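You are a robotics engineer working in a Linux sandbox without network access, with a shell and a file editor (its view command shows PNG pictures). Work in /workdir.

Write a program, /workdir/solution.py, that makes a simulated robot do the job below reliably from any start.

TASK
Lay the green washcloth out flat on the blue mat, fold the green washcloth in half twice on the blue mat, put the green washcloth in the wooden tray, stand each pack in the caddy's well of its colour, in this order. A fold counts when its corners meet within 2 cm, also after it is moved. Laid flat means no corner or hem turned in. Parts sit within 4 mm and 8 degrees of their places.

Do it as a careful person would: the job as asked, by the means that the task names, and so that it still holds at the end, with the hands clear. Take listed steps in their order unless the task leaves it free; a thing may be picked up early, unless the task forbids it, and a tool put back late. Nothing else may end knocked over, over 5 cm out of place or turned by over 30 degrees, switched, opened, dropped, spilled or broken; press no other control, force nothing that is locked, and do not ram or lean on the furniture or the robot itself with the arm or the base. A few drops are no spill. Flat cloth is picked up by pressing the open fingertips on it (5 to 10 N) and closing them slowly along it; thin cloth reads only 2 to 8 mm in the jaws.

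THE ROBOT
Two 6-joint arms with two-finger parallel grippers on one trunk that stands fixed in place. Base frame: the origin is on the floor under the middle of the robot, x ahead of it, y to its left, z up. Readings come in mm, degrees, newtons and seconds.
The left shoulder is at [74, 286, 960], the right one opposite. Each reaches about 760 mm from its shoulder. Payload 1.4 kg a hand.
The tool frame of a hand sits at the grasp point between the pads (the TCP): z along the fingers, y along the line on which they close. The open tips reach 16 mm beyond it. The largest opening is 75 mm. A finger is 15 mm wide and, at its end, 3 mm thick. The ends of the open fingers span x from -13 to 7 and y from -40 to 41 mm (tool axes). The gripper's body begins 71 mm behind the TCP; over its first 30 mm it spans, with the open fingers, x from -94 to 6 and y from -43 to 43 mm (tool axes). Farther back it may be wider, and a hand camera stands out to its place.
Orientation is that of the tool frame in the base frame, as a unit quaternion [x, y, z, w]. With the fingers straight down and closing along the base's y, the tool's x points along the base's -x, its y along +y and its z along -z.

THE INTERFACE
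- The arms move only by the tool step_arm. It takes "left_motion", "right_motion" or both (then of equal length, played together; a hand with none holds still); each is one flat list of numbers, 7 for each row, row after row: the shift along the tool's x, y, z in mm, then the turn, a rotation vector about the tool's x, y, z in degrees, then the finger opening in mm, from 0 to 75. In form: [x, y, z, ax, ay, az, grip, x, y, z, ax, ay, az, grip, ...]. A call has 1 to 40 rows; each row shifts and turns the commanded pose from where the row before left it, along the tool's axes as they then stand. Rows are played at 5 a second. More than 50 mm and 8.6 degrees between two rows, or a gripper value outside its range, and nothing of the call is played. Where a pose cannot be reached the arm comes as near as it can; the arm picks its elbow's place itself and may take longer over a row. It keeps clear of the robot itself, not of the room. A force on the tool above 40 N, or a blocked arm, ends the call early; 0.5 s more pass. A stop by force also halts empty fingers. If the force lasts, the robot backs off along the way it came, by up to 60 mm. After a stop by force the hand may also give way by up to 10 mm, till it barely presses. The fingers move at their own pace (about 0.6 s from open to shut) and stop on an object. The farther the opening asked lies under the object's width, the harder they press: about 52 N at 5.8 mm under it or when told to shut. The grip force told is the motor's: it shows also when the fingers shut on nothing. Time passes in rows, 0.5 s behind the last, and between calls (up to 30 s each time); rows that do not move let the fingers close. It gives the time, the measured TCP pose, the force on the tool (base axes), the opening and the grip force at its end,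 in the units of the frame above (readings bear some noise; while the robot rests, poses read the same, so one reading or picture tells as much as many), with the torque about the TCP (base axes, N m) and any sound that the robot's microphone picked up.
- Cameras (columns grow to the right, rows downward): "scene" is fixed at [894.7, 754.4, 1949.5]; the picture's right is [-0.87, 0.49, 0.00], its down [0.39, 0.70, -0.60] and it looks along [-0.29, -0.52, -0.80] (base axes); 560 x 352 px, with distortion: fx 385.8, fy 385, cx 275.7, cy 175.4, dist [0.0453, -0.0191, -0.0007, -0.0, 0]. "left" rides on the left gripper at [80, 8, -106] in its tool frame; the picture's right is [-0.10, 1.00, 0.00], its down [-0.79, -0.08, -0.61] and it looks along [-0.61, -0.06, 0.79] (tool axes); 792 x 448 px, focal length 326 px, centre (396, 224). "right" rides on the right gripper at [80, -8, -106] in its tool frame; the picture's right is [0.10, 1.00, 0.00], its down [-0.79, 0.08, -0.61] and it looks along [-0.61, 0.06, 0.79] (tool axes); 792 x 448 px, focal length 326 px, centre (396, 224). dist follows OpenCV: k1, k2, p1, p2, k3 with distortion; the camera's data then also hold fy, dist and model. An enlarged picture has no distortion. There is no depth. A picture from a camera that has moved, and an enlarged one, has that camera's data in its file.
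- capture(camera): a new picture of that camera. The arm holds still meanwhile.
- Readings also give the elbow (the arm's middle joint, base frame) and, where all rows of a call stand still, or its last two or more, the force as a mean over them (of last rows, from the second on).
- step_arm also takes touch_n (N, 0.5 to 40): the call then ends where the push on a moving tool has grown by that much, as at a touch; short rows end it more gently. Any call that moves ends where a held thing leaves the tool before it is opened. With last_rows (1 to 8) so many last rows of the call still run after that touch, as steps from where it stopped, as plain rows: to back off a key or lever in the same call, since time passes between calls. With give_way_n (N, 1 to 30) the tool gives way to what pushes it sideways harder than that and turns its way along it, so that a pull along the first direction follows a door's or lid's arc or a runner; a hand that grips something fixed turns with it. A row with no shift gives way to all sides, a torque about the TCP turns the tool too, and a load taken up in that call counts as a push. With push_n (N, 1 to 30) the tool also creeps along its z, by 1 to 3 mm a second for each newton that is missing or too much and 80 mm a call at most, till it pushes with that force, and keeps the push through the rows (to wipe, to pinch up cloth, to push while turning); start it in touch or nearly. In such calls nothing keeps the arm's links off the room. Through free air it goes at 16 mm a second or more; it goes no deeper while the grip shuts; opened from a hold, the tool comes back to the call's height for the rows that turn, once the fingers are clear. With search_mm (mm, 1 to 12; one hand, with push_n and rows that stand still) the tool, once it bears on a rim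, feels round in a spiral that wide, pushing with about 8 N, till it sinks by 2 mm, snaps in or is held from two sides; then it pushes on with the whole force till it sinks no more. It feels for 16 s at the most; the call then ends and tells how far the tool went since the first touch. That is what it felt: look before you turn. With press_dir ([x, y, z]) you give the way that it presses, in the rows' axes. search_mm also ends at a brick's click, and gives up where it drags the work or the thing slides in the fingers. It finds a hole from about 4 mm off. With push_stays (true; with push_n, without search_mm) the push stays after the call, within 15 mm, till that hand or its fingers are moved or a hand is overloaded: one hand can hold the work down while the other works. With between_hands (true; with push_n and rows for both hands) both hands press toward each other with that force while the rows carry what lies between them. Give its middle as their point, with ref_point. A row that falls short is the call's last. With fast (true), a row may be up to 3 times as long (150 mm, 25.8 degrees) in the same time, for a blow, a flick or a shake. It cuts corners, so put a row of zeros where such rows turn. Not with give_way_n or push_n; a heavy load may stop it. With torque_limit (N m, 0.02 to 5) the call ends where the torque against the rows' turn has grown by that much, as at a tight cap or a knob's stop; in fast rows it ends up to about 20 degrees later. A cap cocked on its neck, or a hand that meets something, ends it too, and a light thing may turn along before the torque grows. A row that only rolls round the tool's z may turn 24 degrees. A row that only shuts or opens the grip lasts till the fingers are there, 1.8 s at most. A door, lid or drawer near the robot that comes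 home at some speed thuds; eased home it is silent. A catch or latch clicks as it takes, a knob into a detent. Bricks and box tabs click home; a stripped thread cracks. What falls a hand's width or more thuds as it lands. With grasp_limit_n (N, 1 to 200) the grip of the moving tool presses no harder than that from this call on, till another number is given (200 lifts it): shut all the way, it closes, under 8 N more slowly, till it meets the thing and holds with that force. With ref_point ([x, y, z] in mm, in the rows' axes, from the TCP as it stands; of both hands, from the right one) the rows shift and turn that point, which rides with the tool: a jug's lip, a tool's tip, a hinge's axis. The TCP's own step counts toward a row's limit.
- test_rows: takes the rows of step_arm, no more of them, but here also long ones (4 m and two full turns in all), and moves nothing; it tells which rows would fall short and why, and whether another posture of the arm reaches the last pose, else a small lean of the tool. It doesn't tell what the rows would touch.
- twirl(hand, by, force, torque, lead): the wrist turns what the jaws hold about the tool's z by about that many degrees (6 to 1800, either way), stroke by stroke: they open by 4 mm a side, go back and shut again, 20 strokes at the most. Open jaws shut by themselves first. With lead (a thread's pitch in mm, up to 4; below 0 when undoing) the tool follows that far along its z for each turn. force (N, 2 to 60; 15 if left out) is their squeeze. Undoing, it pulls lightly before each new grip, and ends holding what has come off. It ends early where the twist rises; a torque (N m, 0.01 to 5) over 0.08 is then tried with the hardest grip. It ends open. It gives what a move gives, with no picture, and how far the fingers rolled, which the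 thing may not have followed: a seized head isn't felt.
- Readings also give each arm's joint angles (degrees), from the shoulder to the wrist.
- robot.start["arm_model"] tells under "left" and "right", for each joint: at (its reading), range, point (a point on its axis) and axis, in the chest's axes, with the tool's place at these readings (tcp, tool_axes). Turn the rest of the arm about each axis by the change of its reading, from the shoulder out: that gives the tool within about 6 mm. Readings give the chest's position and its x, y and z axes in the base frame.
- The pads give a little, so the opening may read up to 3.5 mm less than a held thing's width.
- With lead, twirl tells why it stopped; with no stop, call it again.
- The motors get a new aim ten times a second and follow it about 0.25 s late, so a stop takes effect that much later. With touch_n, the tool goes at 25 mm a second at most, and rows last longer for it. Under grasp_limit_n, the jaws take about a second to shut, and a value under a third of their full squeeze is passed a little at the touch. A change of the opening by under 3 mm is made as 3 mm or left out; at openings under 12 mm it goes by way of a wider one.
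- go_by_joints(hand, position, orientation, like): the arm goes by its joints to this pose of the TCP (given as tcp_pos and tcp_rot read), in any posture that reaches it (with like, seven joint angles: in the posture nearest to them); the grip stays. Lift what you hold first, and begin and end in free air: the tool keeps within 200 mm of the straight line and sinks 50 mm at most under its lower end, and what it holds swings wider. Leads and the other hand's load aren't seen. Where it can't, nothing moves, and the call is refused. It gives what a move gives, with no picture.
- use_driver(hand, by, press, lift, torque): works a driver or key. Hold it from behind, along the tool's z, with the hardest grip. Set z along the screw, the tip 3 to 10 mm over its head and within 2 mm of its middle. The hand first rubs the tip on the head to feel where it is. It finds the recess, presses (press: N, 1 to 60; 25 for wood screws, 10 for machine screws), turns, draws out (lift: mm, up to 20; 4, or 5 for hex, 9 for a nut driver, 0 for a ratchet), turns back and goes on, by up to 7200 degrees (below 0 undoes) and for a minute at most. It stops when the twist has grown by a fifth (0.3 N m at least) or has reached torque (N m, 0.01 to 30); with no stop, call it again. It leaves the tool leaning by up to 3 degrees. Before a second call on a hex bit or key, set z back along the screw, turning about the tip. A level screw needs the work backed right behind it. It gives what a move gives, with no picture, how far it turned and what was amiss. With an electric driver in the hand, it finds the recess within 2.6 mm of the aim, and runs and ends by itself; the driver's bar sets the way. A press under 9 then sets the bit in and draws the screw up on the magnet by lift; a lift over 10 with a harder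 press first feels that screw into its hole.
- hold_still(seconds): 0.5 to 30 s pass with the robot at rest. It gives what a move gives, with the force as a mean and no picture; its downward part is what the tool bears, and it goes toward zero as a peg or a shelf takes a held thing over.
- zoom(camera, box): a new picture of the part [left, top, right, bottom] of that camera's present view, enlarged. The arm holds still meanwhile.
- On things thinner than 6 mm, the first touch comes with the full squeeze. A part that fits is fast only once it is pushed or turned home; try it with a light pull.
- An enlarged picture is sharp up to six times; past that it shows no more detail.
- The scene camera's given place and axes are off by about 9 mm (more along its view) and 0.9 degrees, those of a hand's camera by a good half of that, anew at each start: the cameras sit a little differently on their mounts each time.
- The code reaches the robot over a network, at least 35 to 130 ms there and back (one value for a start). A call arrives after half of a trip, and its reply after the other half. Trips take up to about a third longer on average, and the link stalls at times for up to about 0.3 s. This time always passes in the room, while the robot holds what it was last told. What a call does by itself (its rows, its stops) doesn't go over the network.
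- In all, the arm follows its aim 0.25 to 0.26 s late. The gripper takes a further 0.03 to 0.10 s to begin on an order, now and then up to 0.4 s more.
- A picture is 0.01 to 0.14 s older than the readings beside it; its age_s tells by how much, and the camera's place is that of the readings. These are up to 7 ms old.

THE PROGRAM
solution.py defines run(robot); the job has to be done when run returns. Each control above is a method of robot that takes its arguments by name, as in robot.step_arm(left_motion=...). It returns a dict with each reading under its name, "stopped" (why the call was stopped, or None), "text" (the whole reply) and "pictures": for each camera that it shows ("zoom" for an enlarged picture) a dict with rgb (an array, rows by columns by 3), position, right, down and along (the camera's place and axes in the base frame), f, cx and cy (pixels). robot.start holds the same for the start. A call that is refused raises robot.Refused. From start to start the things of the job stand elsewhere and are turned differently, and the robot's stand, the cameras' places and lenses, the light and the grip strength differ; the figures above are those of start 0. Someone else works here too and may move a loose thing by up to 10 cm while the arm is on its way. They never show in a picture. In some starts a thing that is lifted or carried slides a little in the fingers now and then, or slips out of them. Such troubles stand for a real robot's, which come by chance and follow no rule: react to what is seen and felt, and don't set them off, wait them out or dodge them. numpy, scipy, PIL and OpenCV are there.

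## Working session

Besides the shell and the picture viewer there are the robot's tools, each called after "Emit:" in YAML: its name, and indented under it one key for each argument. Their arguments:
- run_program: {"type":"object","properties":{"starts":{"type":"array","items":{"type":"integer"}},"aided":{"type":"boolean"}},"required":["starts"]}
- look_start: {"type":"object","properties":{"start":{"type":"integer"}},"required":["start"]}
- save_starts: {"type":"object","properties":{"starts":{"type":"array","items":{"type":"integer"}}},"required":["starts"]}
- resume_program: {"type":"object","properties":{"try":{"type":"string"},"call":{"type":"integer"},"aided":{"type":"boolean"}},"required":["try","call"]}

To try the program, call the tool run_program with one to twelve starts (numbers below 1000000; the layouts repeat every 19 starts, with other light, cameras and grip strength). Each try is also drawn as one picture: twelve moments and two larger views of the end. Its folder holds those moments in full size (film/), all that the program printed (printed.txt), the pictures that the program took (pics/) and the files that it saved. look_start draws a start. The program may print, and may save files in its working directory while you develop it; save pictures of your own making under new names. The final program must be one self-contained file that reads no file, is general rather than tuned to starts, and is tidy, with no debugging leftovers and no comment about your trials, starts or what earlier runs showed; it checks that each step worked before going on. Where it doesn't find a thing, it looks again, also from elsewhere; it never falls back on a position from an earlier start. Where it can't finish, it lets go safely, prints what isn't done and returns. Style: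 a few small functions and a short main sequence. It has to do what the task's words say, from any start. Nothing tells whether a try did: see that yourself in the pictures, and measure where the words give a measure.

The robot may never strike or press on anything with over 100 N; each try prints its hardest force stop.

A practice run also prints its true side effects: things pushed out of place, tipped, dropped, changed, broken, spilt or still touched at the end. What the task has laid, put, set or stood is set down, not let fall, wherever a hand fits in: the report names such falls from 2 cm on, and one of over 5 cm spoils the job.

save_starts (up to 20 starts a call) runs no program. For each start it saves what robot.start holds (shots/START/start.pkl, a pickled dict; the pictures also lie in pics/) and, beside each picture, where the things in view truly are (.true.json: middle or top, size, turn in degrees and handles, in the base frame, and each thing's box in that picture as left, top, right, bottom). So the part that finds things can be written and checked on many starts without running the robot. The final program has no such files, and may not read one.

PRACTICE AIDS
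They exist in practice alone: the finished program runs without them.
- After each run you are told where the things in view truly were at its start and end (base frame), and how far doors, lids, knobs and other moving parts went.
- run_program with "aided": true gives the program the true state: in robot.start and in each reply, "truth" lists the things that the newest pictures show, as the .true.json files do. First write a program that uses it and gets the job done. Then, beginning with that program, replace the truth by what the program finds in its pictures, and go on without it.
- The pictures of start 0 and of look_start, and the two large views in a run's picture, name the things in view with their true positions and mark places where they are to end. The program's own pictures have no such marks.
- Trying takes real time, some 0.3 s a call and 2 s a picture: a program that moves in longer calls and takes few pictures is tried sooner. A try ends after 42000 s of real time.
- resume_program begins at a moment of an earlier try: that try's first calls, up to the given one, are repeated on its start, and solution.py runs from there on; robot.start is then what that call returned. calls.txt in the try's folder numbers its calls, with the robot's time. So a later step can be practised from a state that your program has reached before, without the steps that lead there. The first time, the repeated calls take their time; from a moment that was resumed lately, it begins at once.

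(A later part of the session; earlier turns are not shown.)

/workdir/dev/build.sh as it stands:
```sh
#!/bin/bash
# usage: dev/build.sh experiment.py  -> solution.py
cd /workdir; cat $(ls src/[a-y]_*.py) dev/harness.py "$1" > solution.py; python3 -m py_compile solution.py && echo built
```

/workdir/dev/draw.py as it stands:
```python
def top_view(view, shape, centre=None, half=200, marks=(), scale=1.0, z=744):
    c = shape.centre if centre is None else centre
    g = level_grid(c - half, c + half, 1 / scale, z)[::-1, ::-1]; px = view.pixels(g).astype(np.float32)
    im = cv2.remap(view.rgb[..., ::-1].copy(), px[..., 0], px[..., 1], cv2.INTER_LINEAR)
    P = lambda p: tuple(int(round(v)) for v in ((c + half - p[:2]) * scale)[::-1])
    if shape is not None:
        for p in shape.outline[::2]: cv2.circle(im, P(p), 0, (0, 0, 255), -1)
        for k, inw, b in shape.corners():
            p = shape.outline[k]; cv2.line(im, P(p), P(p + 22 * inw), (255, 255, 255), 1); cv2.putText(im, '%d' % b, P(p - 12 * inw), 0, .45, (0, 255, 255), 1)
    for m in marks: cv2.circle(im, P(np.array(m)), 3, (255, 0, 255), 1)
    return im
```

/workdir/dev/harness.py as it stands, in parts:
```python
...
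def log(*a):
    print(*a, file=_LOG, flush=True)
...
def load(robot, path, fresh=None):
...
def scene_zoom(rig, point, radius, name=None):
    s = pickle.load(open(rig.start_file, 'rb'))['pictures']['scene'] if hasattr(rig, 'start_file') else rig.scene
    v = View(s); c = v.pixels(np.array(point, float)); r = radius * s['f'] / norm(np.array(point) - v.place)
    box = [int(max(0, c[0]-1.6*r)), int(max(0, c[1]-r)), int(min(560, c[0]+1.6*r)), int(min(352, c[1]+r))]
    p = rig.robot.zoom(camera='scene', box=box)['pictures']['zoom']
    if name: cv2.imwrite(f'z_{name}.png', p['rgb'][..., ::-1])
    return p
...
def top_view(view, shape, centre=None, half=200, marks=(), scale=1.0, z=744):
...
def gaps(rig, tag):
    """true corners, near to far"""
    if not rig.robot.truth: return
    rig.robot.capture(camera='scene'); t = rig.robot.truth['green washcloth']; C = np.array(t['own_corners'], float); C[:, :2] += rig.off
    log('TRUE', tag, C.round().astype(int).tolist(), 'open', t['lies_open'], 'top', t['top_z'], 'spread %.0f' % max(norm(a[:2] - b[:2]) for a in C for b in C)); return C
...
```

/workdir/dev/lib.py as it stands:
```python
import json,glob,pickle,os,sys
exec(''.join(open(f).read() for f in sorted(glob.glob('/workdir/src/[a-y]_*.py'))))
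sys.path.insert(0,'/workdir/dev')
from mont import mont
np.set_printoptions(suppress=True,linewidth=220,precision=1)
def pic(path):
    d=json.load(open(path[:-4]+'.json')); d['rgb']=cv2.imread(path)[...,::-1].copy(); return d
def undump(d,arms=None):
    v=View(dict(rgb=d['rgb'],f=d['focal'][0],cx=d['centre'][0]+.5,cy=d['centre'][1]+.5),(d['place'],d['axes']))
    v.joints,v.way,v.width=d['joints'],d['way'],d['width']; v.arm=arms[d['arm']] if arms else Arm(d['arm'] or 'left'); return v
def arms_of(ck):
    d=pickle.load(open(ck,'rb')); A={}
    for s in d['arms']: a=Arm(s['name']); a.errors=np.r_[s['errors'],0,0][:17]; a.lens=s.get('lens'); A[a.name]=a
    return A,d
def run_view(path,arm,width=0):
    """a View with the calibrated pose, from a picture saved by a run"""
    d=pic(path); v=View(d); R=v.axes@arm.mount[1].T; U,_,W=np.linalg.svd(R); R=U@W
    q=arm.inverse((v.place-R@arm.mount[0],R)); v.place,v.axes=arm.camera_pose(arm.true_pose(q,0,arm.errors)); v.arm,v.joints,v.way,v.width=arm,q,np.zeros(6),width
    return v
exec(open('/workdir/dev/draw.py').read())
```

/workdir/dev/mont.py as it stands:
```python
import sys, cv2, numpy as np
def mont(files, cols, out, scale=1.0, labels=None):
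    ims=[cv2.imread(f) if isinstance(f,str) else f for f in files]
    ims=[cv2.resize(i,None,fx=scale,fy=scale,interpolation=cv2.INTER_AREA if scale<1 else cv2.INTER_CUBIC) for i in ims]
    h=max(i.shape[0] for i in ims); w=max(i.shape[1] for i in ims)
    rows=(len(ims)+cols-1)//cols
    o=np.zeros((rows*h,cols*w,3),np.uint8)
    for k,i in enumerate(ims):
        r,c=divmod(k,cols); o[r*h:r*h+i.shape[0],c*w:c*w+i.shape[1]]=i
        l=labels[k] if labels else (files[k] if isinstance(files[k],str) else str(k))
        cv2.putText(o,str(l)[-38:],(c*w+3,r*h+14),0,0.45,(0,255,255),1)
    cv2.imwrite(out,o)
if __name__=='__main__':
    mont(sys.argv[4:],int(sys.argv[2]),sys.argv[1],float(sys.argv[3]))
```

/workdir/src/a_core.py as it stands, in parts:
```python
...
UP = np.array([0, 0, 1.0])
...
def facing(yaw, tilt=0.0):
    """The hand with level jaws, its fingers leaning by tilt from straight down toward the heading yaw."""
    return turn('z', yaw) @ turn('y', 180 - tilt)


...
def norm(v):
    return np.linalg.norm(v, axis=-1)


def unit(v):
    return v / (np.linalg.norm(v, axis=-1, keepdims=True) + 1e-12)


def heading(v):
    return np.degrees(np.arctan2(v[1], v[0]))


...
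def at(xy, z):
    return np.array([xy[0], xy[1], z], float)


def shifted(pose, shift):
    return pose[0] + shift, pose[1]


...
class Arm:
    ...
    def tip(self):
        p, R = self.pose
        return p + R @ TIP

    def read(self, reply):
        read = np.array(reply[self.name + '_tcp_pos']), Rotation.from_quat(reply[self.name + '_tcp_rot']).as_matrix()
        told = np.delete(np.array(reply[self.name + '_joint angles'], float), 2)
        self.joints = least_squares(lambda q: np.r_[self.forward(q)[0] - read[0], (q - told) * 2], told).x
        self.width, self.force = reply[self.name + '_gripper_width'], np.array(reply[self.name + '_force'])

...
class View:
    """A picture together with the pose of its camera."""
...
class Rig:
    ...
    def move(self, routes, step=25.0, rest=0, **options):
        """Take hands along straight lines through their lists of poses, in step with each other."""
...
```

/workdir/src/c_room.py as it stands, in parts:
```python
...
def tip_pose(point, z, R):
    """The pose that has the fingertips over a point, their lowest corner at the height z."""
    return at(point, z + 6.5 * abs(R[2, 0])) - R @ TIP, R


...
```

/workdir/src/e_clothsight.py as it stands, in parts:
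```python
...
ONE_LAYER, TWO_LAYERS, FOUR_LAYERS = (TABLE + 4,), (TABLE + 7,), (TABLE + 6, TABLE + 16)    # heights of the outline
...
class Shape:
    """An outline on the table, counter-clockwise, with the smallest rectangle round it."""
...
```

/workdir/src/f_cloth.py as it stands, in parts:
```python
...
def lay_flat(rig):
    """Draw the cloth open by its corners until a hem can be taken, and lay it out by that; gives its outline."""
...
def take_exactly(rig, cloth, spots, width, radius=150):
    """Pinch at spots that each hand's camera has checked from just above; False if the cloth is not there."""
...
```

View /tmp/m.png

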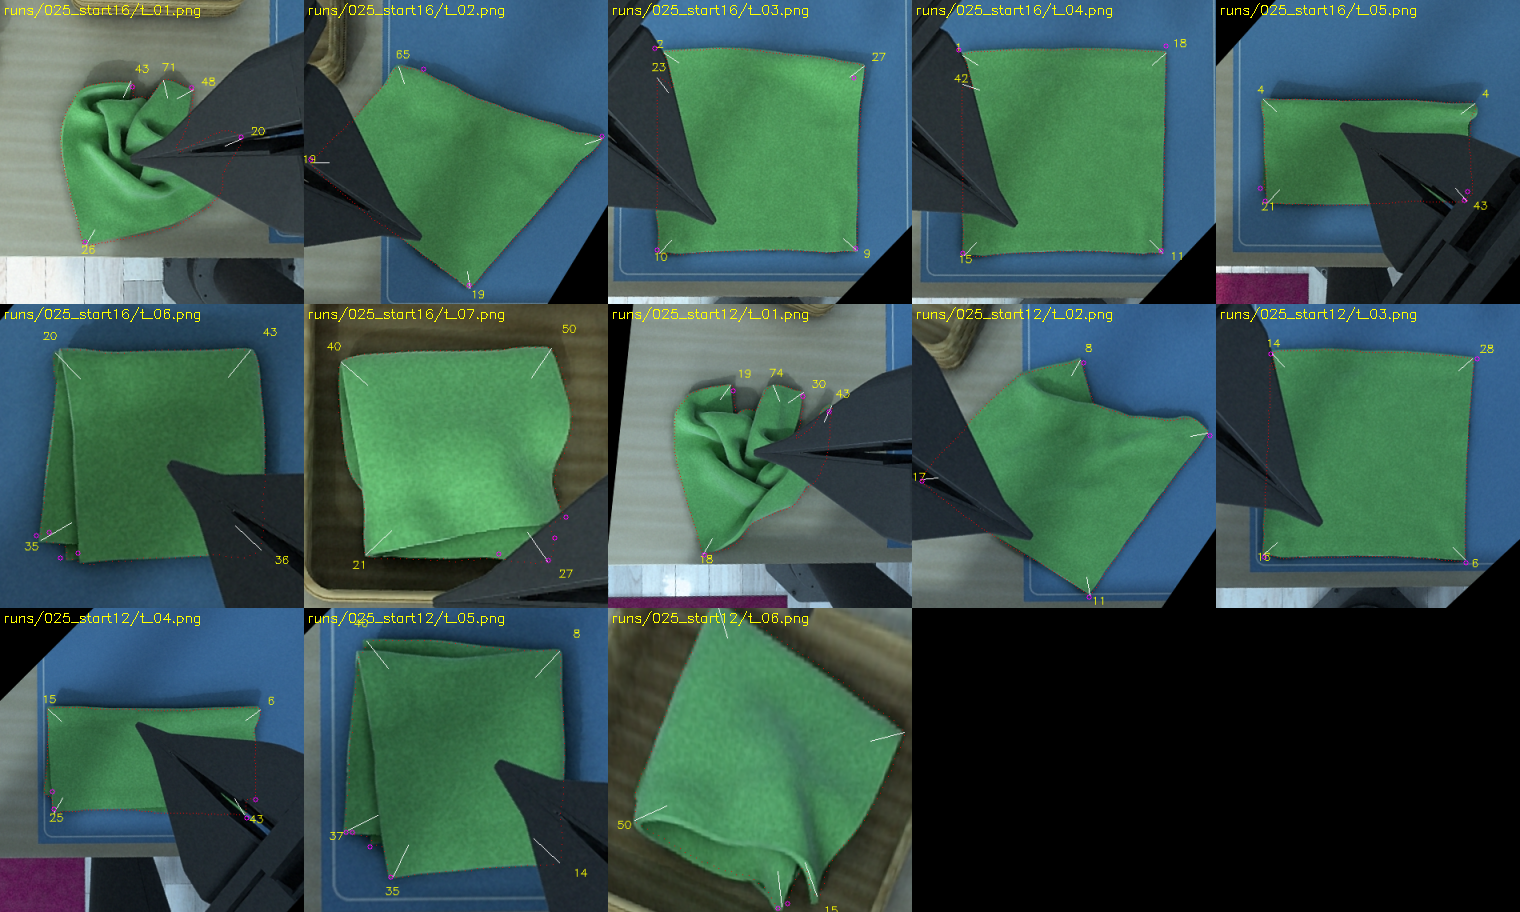

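```bash
cd /workdir
sed -n '70,74p' runs/025_start12/calls.txt | cut -c1-150; grep '^  #' runs/025_start12/log.txt | sed -n '70,88p' | cut -c1-230; grep '^  #' runs/025_start16/log.txt | sed -n '88,100p' | cut -c1-230
```

```text
70 137.8 s capture
71 140.2 s step_arm
72 140.3 s capture
73 146.9 s step_arm
74 147.0 s capture
  #70 t=137.6 rt=0.5 capture  {'camera': 'left'}
  #71 t=140.2 rt=1.2 step_arm 5  l:[304.4, 28.3, 983.6] F[-0.5, 0.5, -1.2] w74.9
  #72 t=140.2 rt=0.5 capture  {'camera': 'left'}
  #73 t=146.9 rt=3.4 step_arm 29  l:[411.6, 112.3, 828.4] F[0.9, -0.3, 0.6] w56.0 r:[400.4, -109.4, 836.8] F[1.0, 1.0, 0.0] w56.0
  #74 t=146.9 rt=0.6 capture  {'camera': 'left'}
  #75 t=146.9 rt=0.5 capture  {'camera': 'right'}
  #76 t=149.1 rt=1.0 step_arm 5  l:[412.1, 108.3, 782.8] F[0.8, -1.4, -0.5] w56.0 r:[395.1, -110.4, 787.6] F[-0.2, -0.2, -1.2] w56.0
  #77 t=150.6 rt=0.7 step_arm 4  l:[415.5, 106.2, 784.5] F[0.5, -1.1, 0.4] w56.0 r:[397.8, -109.9, 787.6] F[0.3, -1.2, -0.4] w56.0
  #78 t=152.4 rt=2.4 step_arm 6  l:[412.5, 105.8, 759.4] F[-0.5, 0.3, 6.9] w56.0 r:[397.7, -109.4, 762.5] F[-1.4, 0.0, 6.6] w56.0
  #79 t=158.0 rt=19.2 step_arm 13  l:[416.8, 103.4, 759.3] F[-1.6, 1.4, 6.6] w4.5 r:[403.0, -106.9, 763.1] F[-1.5, -1.5, 6.8] w4.5
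  #80 t=159.3 rt=5.6 step_arm 3  l:[413.6, 106.0, 771.6] F[-0.4, 0.0, -0.9] w4.5 r:[399.1, -109.9, 773.8] F[-0.4, -0.4, -0.2] w4.2
  #81 t=166.5 rt=22.7 step_arm 33  l:[423.0, 112.3, 768.8] F[-1.6, -0.5, 0.9] w4.2 r:[426.3, -107.7, 771.4] F[-1.9, -0.6, 0.9] w4.2
  #82 t=173.4 rt=21.1 step_arm 5  l:[424.9, 112.6, 767.7] F[-1.5, 0.7, 0.5] w25.9 r:[426.8, -107.7, 770.7] F[-0.8, -0.3, 0.0] w25.9
  #83 t=175.4 rt=3.6 step_arm 7  l:[425.7, 112.1, 864.4] F[-2.6, 1.4, -0.5] w25.9 r:[429.3, -107.4, 871.8] F[-0.4, 0.0, -1.0] w25.9
  #84 t=175.4 rt=0.6 capture  {'camera': 'scene'}
  #85 t=180.1 rt=2.7 step_arm 19  l:[441.7, 39.3, 906.1] F[-0.1, -0.6, 0.2] w0.0 r:[297.2, -383.6, 1000.0] F[0.5, 0.1, -0.3] w25.9
  #86 t=180.1 rt=0.5 capture  {'camera': 'left'}
  #87 t=182.7 rt=1.4 step_arm 5  l:[441.2, 39.7, 905.1] F[-1.4, 1.1, -1.0] w74.9
  #88 t=182.7 rt=0.5 capture  {'camera': 'left'}
  #88 t=187.4 rt=3.5 step_arm 29  l:[425.6, 118.1, 833.7] F[-0.3, -0.2, 0.2] w56.1 r:[418.3, -95.0, 835.3] F[0.8, -0.4, 0.8] w56.1
  #89 t=187.4 rt=0.7 capture  {'camera': 'left'}
  #90 t=187.4 rt=0.6 capture  {'camera': 'right'}
  #91 t=189.5 rt=1.0 step_arm 5  l:[427.8, 117.2, 786.0] F[0.0, -0.5, -0.8] w56.1 r:[418.8, -95.5, 785.7] F[-0.4, -0.8, -0.1] w56.1
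  #92 t=190.9 rt=0.8 step_arm 4  l:[431.8, 114.5, 789.8] F[0.3, 0.0, 0.0] w56.1 r:[418.9, -94.5, 786.0] F[0.9, -0.5, 0.4] w56.1
  #93 t=192.5 rt=3.0 step_arm 5  l:[430.6, 115.5, 762.0] F[-1.7, 0.3, 5.8] w56.1 r:[419.4, -93.3, 763.0] F[0.1, -1.2, 6.5] w56.1
  #94 t=203.2 rt=41.2 step_arm 13  l:[436.3, 113.2, 762.7] F[-1.7, -0.4, 8.9] w5.8 r:[424.1, -91.4, 763.4] F[-0.3, -0.3, 7.6] w4.4
  #95 t=204.4 rt=4.9 step_arm 3  l:[432.5, 114.9, 774.8] F[0.4, -0.5, -1.5] w5.4 r:[422.4, -92.9, 774.7] F[-0.9, 1.5, -0.8] w4.4
  #96 t=211.7 rt=22.0 step_arm 33  l:[442.9, 124.7, 773.2] F[-1.4, 0.3, 2.1] w5.4 r:[438.4, -84.2, 772.8] F[0.2, -0.5, 1.6] w4.4
  #97 t=223.1 rt=28.7 step_arm 5  l:[444.5, 124.7, 771.2] F[-1.2, 0.6, 0.7] w25.8 r:[439.3, -84.8, 771.8] F[-1.5, -0.1, 0.7] w26.2
  #98 t=225.1 rt=4.4 step_arm 7  l:[439.9, 125.2, 870.3] F[-0.2, 0.9, -0.6] w25.8 r:[437.4, -87.6, 870.3] F[0.5, 0.8, -1.2] w26.2
  #99 t=225.1 rt=0.6 capture  {'camera': 'scene'}
  #100 t=229.7 rt=2.5 step_arm 19  l:[422.2, 37.2, 927.7] F[-0.7, 2.7, -0.8] w0.0 r:[305.6, -385.4, 1002.5] F[0.3, 0.4, -0.9] w26.2
```

```bash
cd /workdir && cat > dev/e18.py <<'EOF'
def true_shape(rig,C,levels=ONE_LAYER):
    P=C[:,:2]; return Shape(np.concatenate([np.linspace(a,b,60) for a,b in zip(P,np.roll(P,-1,0))]),levels,[])
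def ordered(C):
    """near left, far left, far right, near right"""
    c=C[:,:2].mean(0); return [int(np.argmax((C[:,:2]-c)@d)) for d in ([-1,1],[1,1],[1,-1],[-1,-1])]
def run(robot):
    rig,_=load(robot,'/workdir/runs/025_start12/ck_laid.pkl'); L,R=rig.arms
    for trial,(width,depth) in enumerate([(56,0),(56,0),(40,0),(40,0),(56,3),(70,0)]):
        C=gaps(rig,'flat'); o=ordered(C); cloth=true_shape(rig,C)
        if cloth.area<0.95*254**2: cloth=lay_flat(rig); C=gaps(rig,'flat'); o=ordered(C); cloth=true_shape(rig,C)
        mids={L:(C[o[0]]+C[o[1]])[:2]/2,R:(C[o[2]]+C[o[3]])[:2]/2}
        u=unit(mids[L]-mids[R]); spots={a:(mids[a]-u*20*a.side,facing(heading(u)-90-90*a.side,15)) for a in rig.arms}; aim=dict(spots)
        ok=take_exactly(rig,cloth,spots,width); P=gaps(rig,'pinched')
        log('TRIAL',width,ok,'cam shift',[(spots[a][0]-aim[a][0]).round(1) for a in rig.arms],'tip-aim',[(a.tip[:2]-spots[a][0]).round(1) for a in rig.arms],'moves',(P-C)[o,0],L.width,R.width)
        rig.move({a:[tip_pose(spots[a][0],890,spots[a][1])] for a in rig.arms},20,rest=4); H=gaps(rig,'hang')
        log('HANG near longer by',[round(norm(H[o[i]]-a.tip)-norm(H[o[j]]-a.tip)) for a,i,j in ((L,0,1),(R,3,2))],'dz',H[o[1],2]-H[o[0],2],H[o[2],2]-H[o[3],2],'splay',H[o[1],0]-H[o[0],0],H[o[2],0]-H[o[3],0])
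        if trial==0: scene_zoom(rig,at(cloth.centre,820),160,'hang')
        rig.move({a:[tip_pose(spots[a][0],754,spots[a][1])] for a in rig.arms},12,rest=1)
        for a in rig.arms: a.grip=56
        rig.move({a:[shifted(a.aim,UP*6),shifted(a.aim,UP*70)] for a in rig.arms},8)
        if trial==0: scene_zoom(rig,at(cloth.centre,780),160,'down')
EOF
dev/build.sh dev/e18.py
```

```text
built
```

Emit:
resume_program:
  try: "runs/025_start12"
  call: 72
  aided: true

```text
start 12: the program crashed; ended at 1403 s after 511 calls; force stops 0; side effects: none; picture: runs/026_start12/film.png
truly, at the start (base frame, mm): green washcloth middle [384.0, 308.0, 757.0], its own corners [[472.0, 336.0, 752.0], [465.0, 249.0, 743.0], [446.0, 216.0, 756.0], [267.0, 372.0, 749.0]], 40% lying open; blue mat top [478.0, -50.0, 741.0], turned -90.0 degrees; towel basket top [685.0, 274.0, 745.0], turned -113.0 degrees; baby shampoo bottle middle [338.0, -337.0, 795.0], turned -120.0 degrees; hair rinse bottle middle [298.0, -413.0, 790.0], turned 119.0 degrees; curl spray can middle [398.0, -412.0, 792.0], turned -117.0 degrees; hair butter jar middle [367.0, -525.0, 767.0], turned 151.0 degrees; scalp oil bottle middle [333.0, -276.0, 775.0], turned 106.0 degrees; hair foam bottle middle [527.0, -518.0, 782.0], turned 109.0 degrees; white hair wash caddy middle [538.0, -360.0, 755.0], turned -90.0 degrees
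truly, at the end (base frame, mm): green washcloth middle [430.0, 81.0, 749.0], its own corners [[566.0, 128.0, 747.0], [462.0, -97.0, 767.0], [486.0, 146.0, 750.0], [384.0, 144.0, 743.0]], 58% lying open; blue mat top [478.0, -50.0, 741.0], turned -90.0 degrees; towel basket top [685.0, 274.0, 745.0], turned -113.0 degrees; baby shampoo bottle middle [338.0, -337.0, 795.0], turned -120.0 degrees; hair rinse bottle middle [298.0, -413.0, 790.0], turned 119.0 degrees; curl spray can middle [398.0, -412.0, 792.0], turned -117.0 degrees; hair butter jar middle [367.0, -525.0, 767.0], turned 151.0 degrees; scalp oil bottle middle [333.0, -276.0, 775.0], turned 106.0 degrees; hair foam bottle middle [527.0, -518.0, 782.0], turned 109.0 degrees; white hair wash caddy middle [538.0, -360.0, 755.0], turned -90.0 degrees; wooden tray middle [685.0, 274.0, 760.0], turned -113.0 degrees
Traceback (most recent call last):
  File "solution.py", line 1874, in run
    if cloth.area<0.95*254**2: cloth=lay_flat(rig); C=gaps(rig,'flat'); o=ordered(C); cloth=true_shape(rig,C)
                                     ~~~~~~~~^^^^^
  File "solution.py", line 1132, in lay_flat
    raise GiveUp('the washcloth could not be laid flat')
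<run_path>.GiveUp: the washcloth could not be laid flat
```

```bash
cd /workdir && grep -v '^  #' runs/026_start12/log.txt | grep -v '^pinch\|^SEE' | cut -c1-200 | head -30; grep '^SEE' runs/026_start12/log.txt | cut -c1-75; python3 dev/mont.py /tmp/m.png 7 0.55 runs/026_start12/t_*.png 2>/dev/null; python3 dev/mont.py /tmp/m2.png 2 0.7 runs/026_start12/z_*.png; ls runs/026_start12 | head -30
```

```text
TRUE flat [[289, 122, 747], [543, 114, 746], [537, -144, 744], [282, -130, 744]] open 0.98 top 751.0 spread 364
TRUE pinched [[315, 121, 747], [527, 114, 746], [523, -144, 744], [312, -135, 744]] open 0.87 top 768.0 spread 337
TRIAL 56 True cam shift [array([ 2.6, -3.7]), array([3.9, 4.2])] tip-aim [array([ 0.6, -1.2]), array([0.2, 0.4])] moves [ 26. -16. -14.  30.] 7.7 4.2
TRUE hang [[406, 117, 785], [422, 114, 772], [409, -143, 773], [375, -126, 792]] open 0.1 top 904.0 spread 260
HANG near longer by [-12, -15] dz -13.0 -19.0 splay 16.0 34.0
TRUE flat [[393, 121, 744], [460, 98, 743], [426, -143, 744], [389, -137, 745]] open 0.52 top 763.0 spread 266
TRUE flat [[291, -129, 747], [282, 122, 750], [535, 139, 744], [544, -120, 744]] open 0.99 top 750.0 spread 362
TRUE pinched [[321, -133, 749], [302, 122, 749], [510, 137, 744], [519, -121, 744]] open 0.82 top 776.0 spread 330
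TRIAL 56 True cam shift [array([ 5.9, -3.3]), array([3.9, 2.2])] tip-aim [array([-0.5, -0.2]), array([-0.2,  0.5])] moves [ 20. -25. -25.  30.] 4.2 5.9
TRUE hang [[407, -130, 787], [392, 122, 777], [412, 135, 790], [416, -121, 786]] open 0.1 top 913.0 spread 265
HANG near longer by [12, 2] dz 13.0 -1.0 splay 20.0 9.0
TRUE flat [[426, -129, 744], [425, 126, 744], [448, 135, 744], [444, -123, 744]] open 0.32 top 766.0 spread 265
calls.txt
film
film.png
log.txt
pics
printed.txt
solution.py
z_down.png
z_hang.png
```

View /tmp/m2.png

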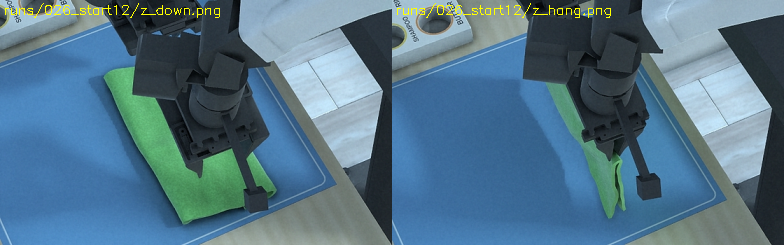

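```bash
cd /workdir
cat > dev/t_c5.py <<'EOF'
exec(open('/workdir/dev/lib.py').read())
fs=sorted(glob.glob('runs/026_start12/pics/*scene.png'),key=lambda f:int(os.path.basename(f).split('_')[0])); ims=[];lab=[]
for f in fs:
    n=int(os.path.basename(f).split('_')[0])
    if n<72: continue
    v=View(pic(f)); ims.append(top_view(v,None,np.array([440.,90]),330,scale=0.36)); lab.append(n)
print(len(ims)); mont(ims,7,'/tmp/m.png',0.9,lab)
EOF
python3 dev/t_c5.py; grep '^  #' runs/025_start16/log.txt | sed -n '108,141p' | cut -c1-110
```

```text
38
  #108 t=242.7 rt=3.1 step_arm 28  l:[375.3, -104.3, 837.0] F[-0.8, 1.0, -0.1] w47.9
  #109 t=242.7 rt=0.6 capture  {'camera': 'left'}
  #110 t=244.4 rt=0.8 step_arm 5  l:[375.0, -102.1, 789.3] F[-1.1, 1.4, -0.4] w47.9
  #111 t=246.3 rt=2.7 step_arm 6  l:[377.3, -103.1, 765.2] F[0.0, -0.6, 5.1] w47.9
  #112 t=250.7 rt=13.3 step_arm 13  l:[377.3, -104.3, 765.1] F[-1.0, -0.6, 7.7] w6.1
  #113 t=251.9 rt=4.3 step_arm 3  l:[376.2, -103.7, 773.7] F[0.0, 1.0, -1.0] w6.1
  #114 t=256.3 rt=12.3 step_arm 19  l:[379.8, 86.9, 817.8] F[0.3, 0.2, 0.3] w5.4
  #115 t=256.3 rt=0.9 capture  {'camera': 'left'}
  #116 t=258.0 rt=6.2 step_arm 5  l:[380.6, 107.0, 774.3] F[-0.9, -0.2, 1.9] w5.4
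  #117 t=259.9 rt=4.5 step_arm 6  l:[377.3, 96.6, 784.4] F[0.2, -0.3, 0.2] w36.4
  #118 t=262.5 rt=3.9 step_arm 10  l:[379.7, 121.8, 869.5] F[-0.5, 0.6, -1.0] w36.4
  #119 t=265.7 rt=1.7 step_arm 13  l:[314.4, 380.7, 1005.9] F[0.1, 0.1, -0.1] w36.4
  #120 t=265.7 rt=0.5 capture  {'camera': 'scene'}
  #121 t=271.9 rt=3.2 step_arm 27  l:[378.5, 44.0, 884.8] F[-0.3, 0.7, -0.2] w0.0 r:[303.8, -387.0, 1000.4] F[
  #122 t=271.9 rt=0.5 capture  {'camera': 'left'}
  #123 t=273.9 rt=1.0 step_arm 5  l:[378.9, 44.8, 885.3] F[-0.3, 1.2, -0.2] w75.1
  #124 t=273.9 rt=0.5 capture  {'camera': 'left'}
  #125 t=278.5 rt=2.2 step_arm 18  l:[338.3, 118.7, 827.5] F[-0.9, 0.2, -0.1] w72.1
  #126 t=278.5 rt=0.5 capture  {'camera': 'left'}
  #127 t=280.2 rt=0.8 step_arm 5  l:[340.0, 115.8, 781.0] F[-0.9, 1.4, 0.5] w72.1
  #128 t=281.6 rt=0.9 step_arm 4  l:[342.4, 114.7, 782.6] F[-1.0, 0.3, -1.3] w72.1
  #129 t=283.3 rt=3.0 step_arm 5  l:[342.0, 113.8, 755.2] F[-0.6, 0.3, 7.2] w71.7
  #130 t=288.8 rt=15.7 step_arm 13  l:[342.8, 114.2, 755.0] F[-0.9, -0.2, 5.8] w10.9
  #131 t=290.0 rt=4.4 step_arm 3  l:[343.9, 114.2, 767.5] F[0.6, -0.8, -1.1] w10.9
  #132 t=293.6 rt=11.9 step_arm 15  l:[385.5, 69.0, 954.0] F[-1.7, 2.7, -1.3] w10.9
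  #133 t=300.0 rt=22.7 step_arm 29  l:[693.6, 390.6, 961.5] F[-2.4, -0.5, -0.8] w9.5
  #134 t=304.0 rt=12.5 step_arm 17  l:[612.3, 291.2, 783.5] F[-1.0, 0.4, 0.6] w9.2
  #135 t=306.0 rt=4.8 step_arm 5  l:[605.6, 292.1, 775.2] F[-1.6, -0.1, -0.1] w44.9
  #136 t=308.9 rt=3.9 step_arm 11  l:[595.8, 284.1, 894.9] F[4.2, 0.5, 0.0] w44.9
  #137 t=308.9 rt=0.5 capture  {'camera': 'scene'}
  #138 t=315.2 rt=3.2 step_arm 27  l:[554.7, 372.9, 895.8] F[-3.7, -0.3, -0.8] w0.0 r:[305.2, -386.3, 1002.1] 
  #139 t=315.2 rt=0.5 capture  {'camera': 'left'}
  #140 t=317.8 rt=1.2 step_arm 5  l:[556.6, 373.5, 899.6] F[0.4, -0.1, 0.6] w75.1
  #141 t=317.8 rt=0.5 capture  {'camera': 'left'}
```

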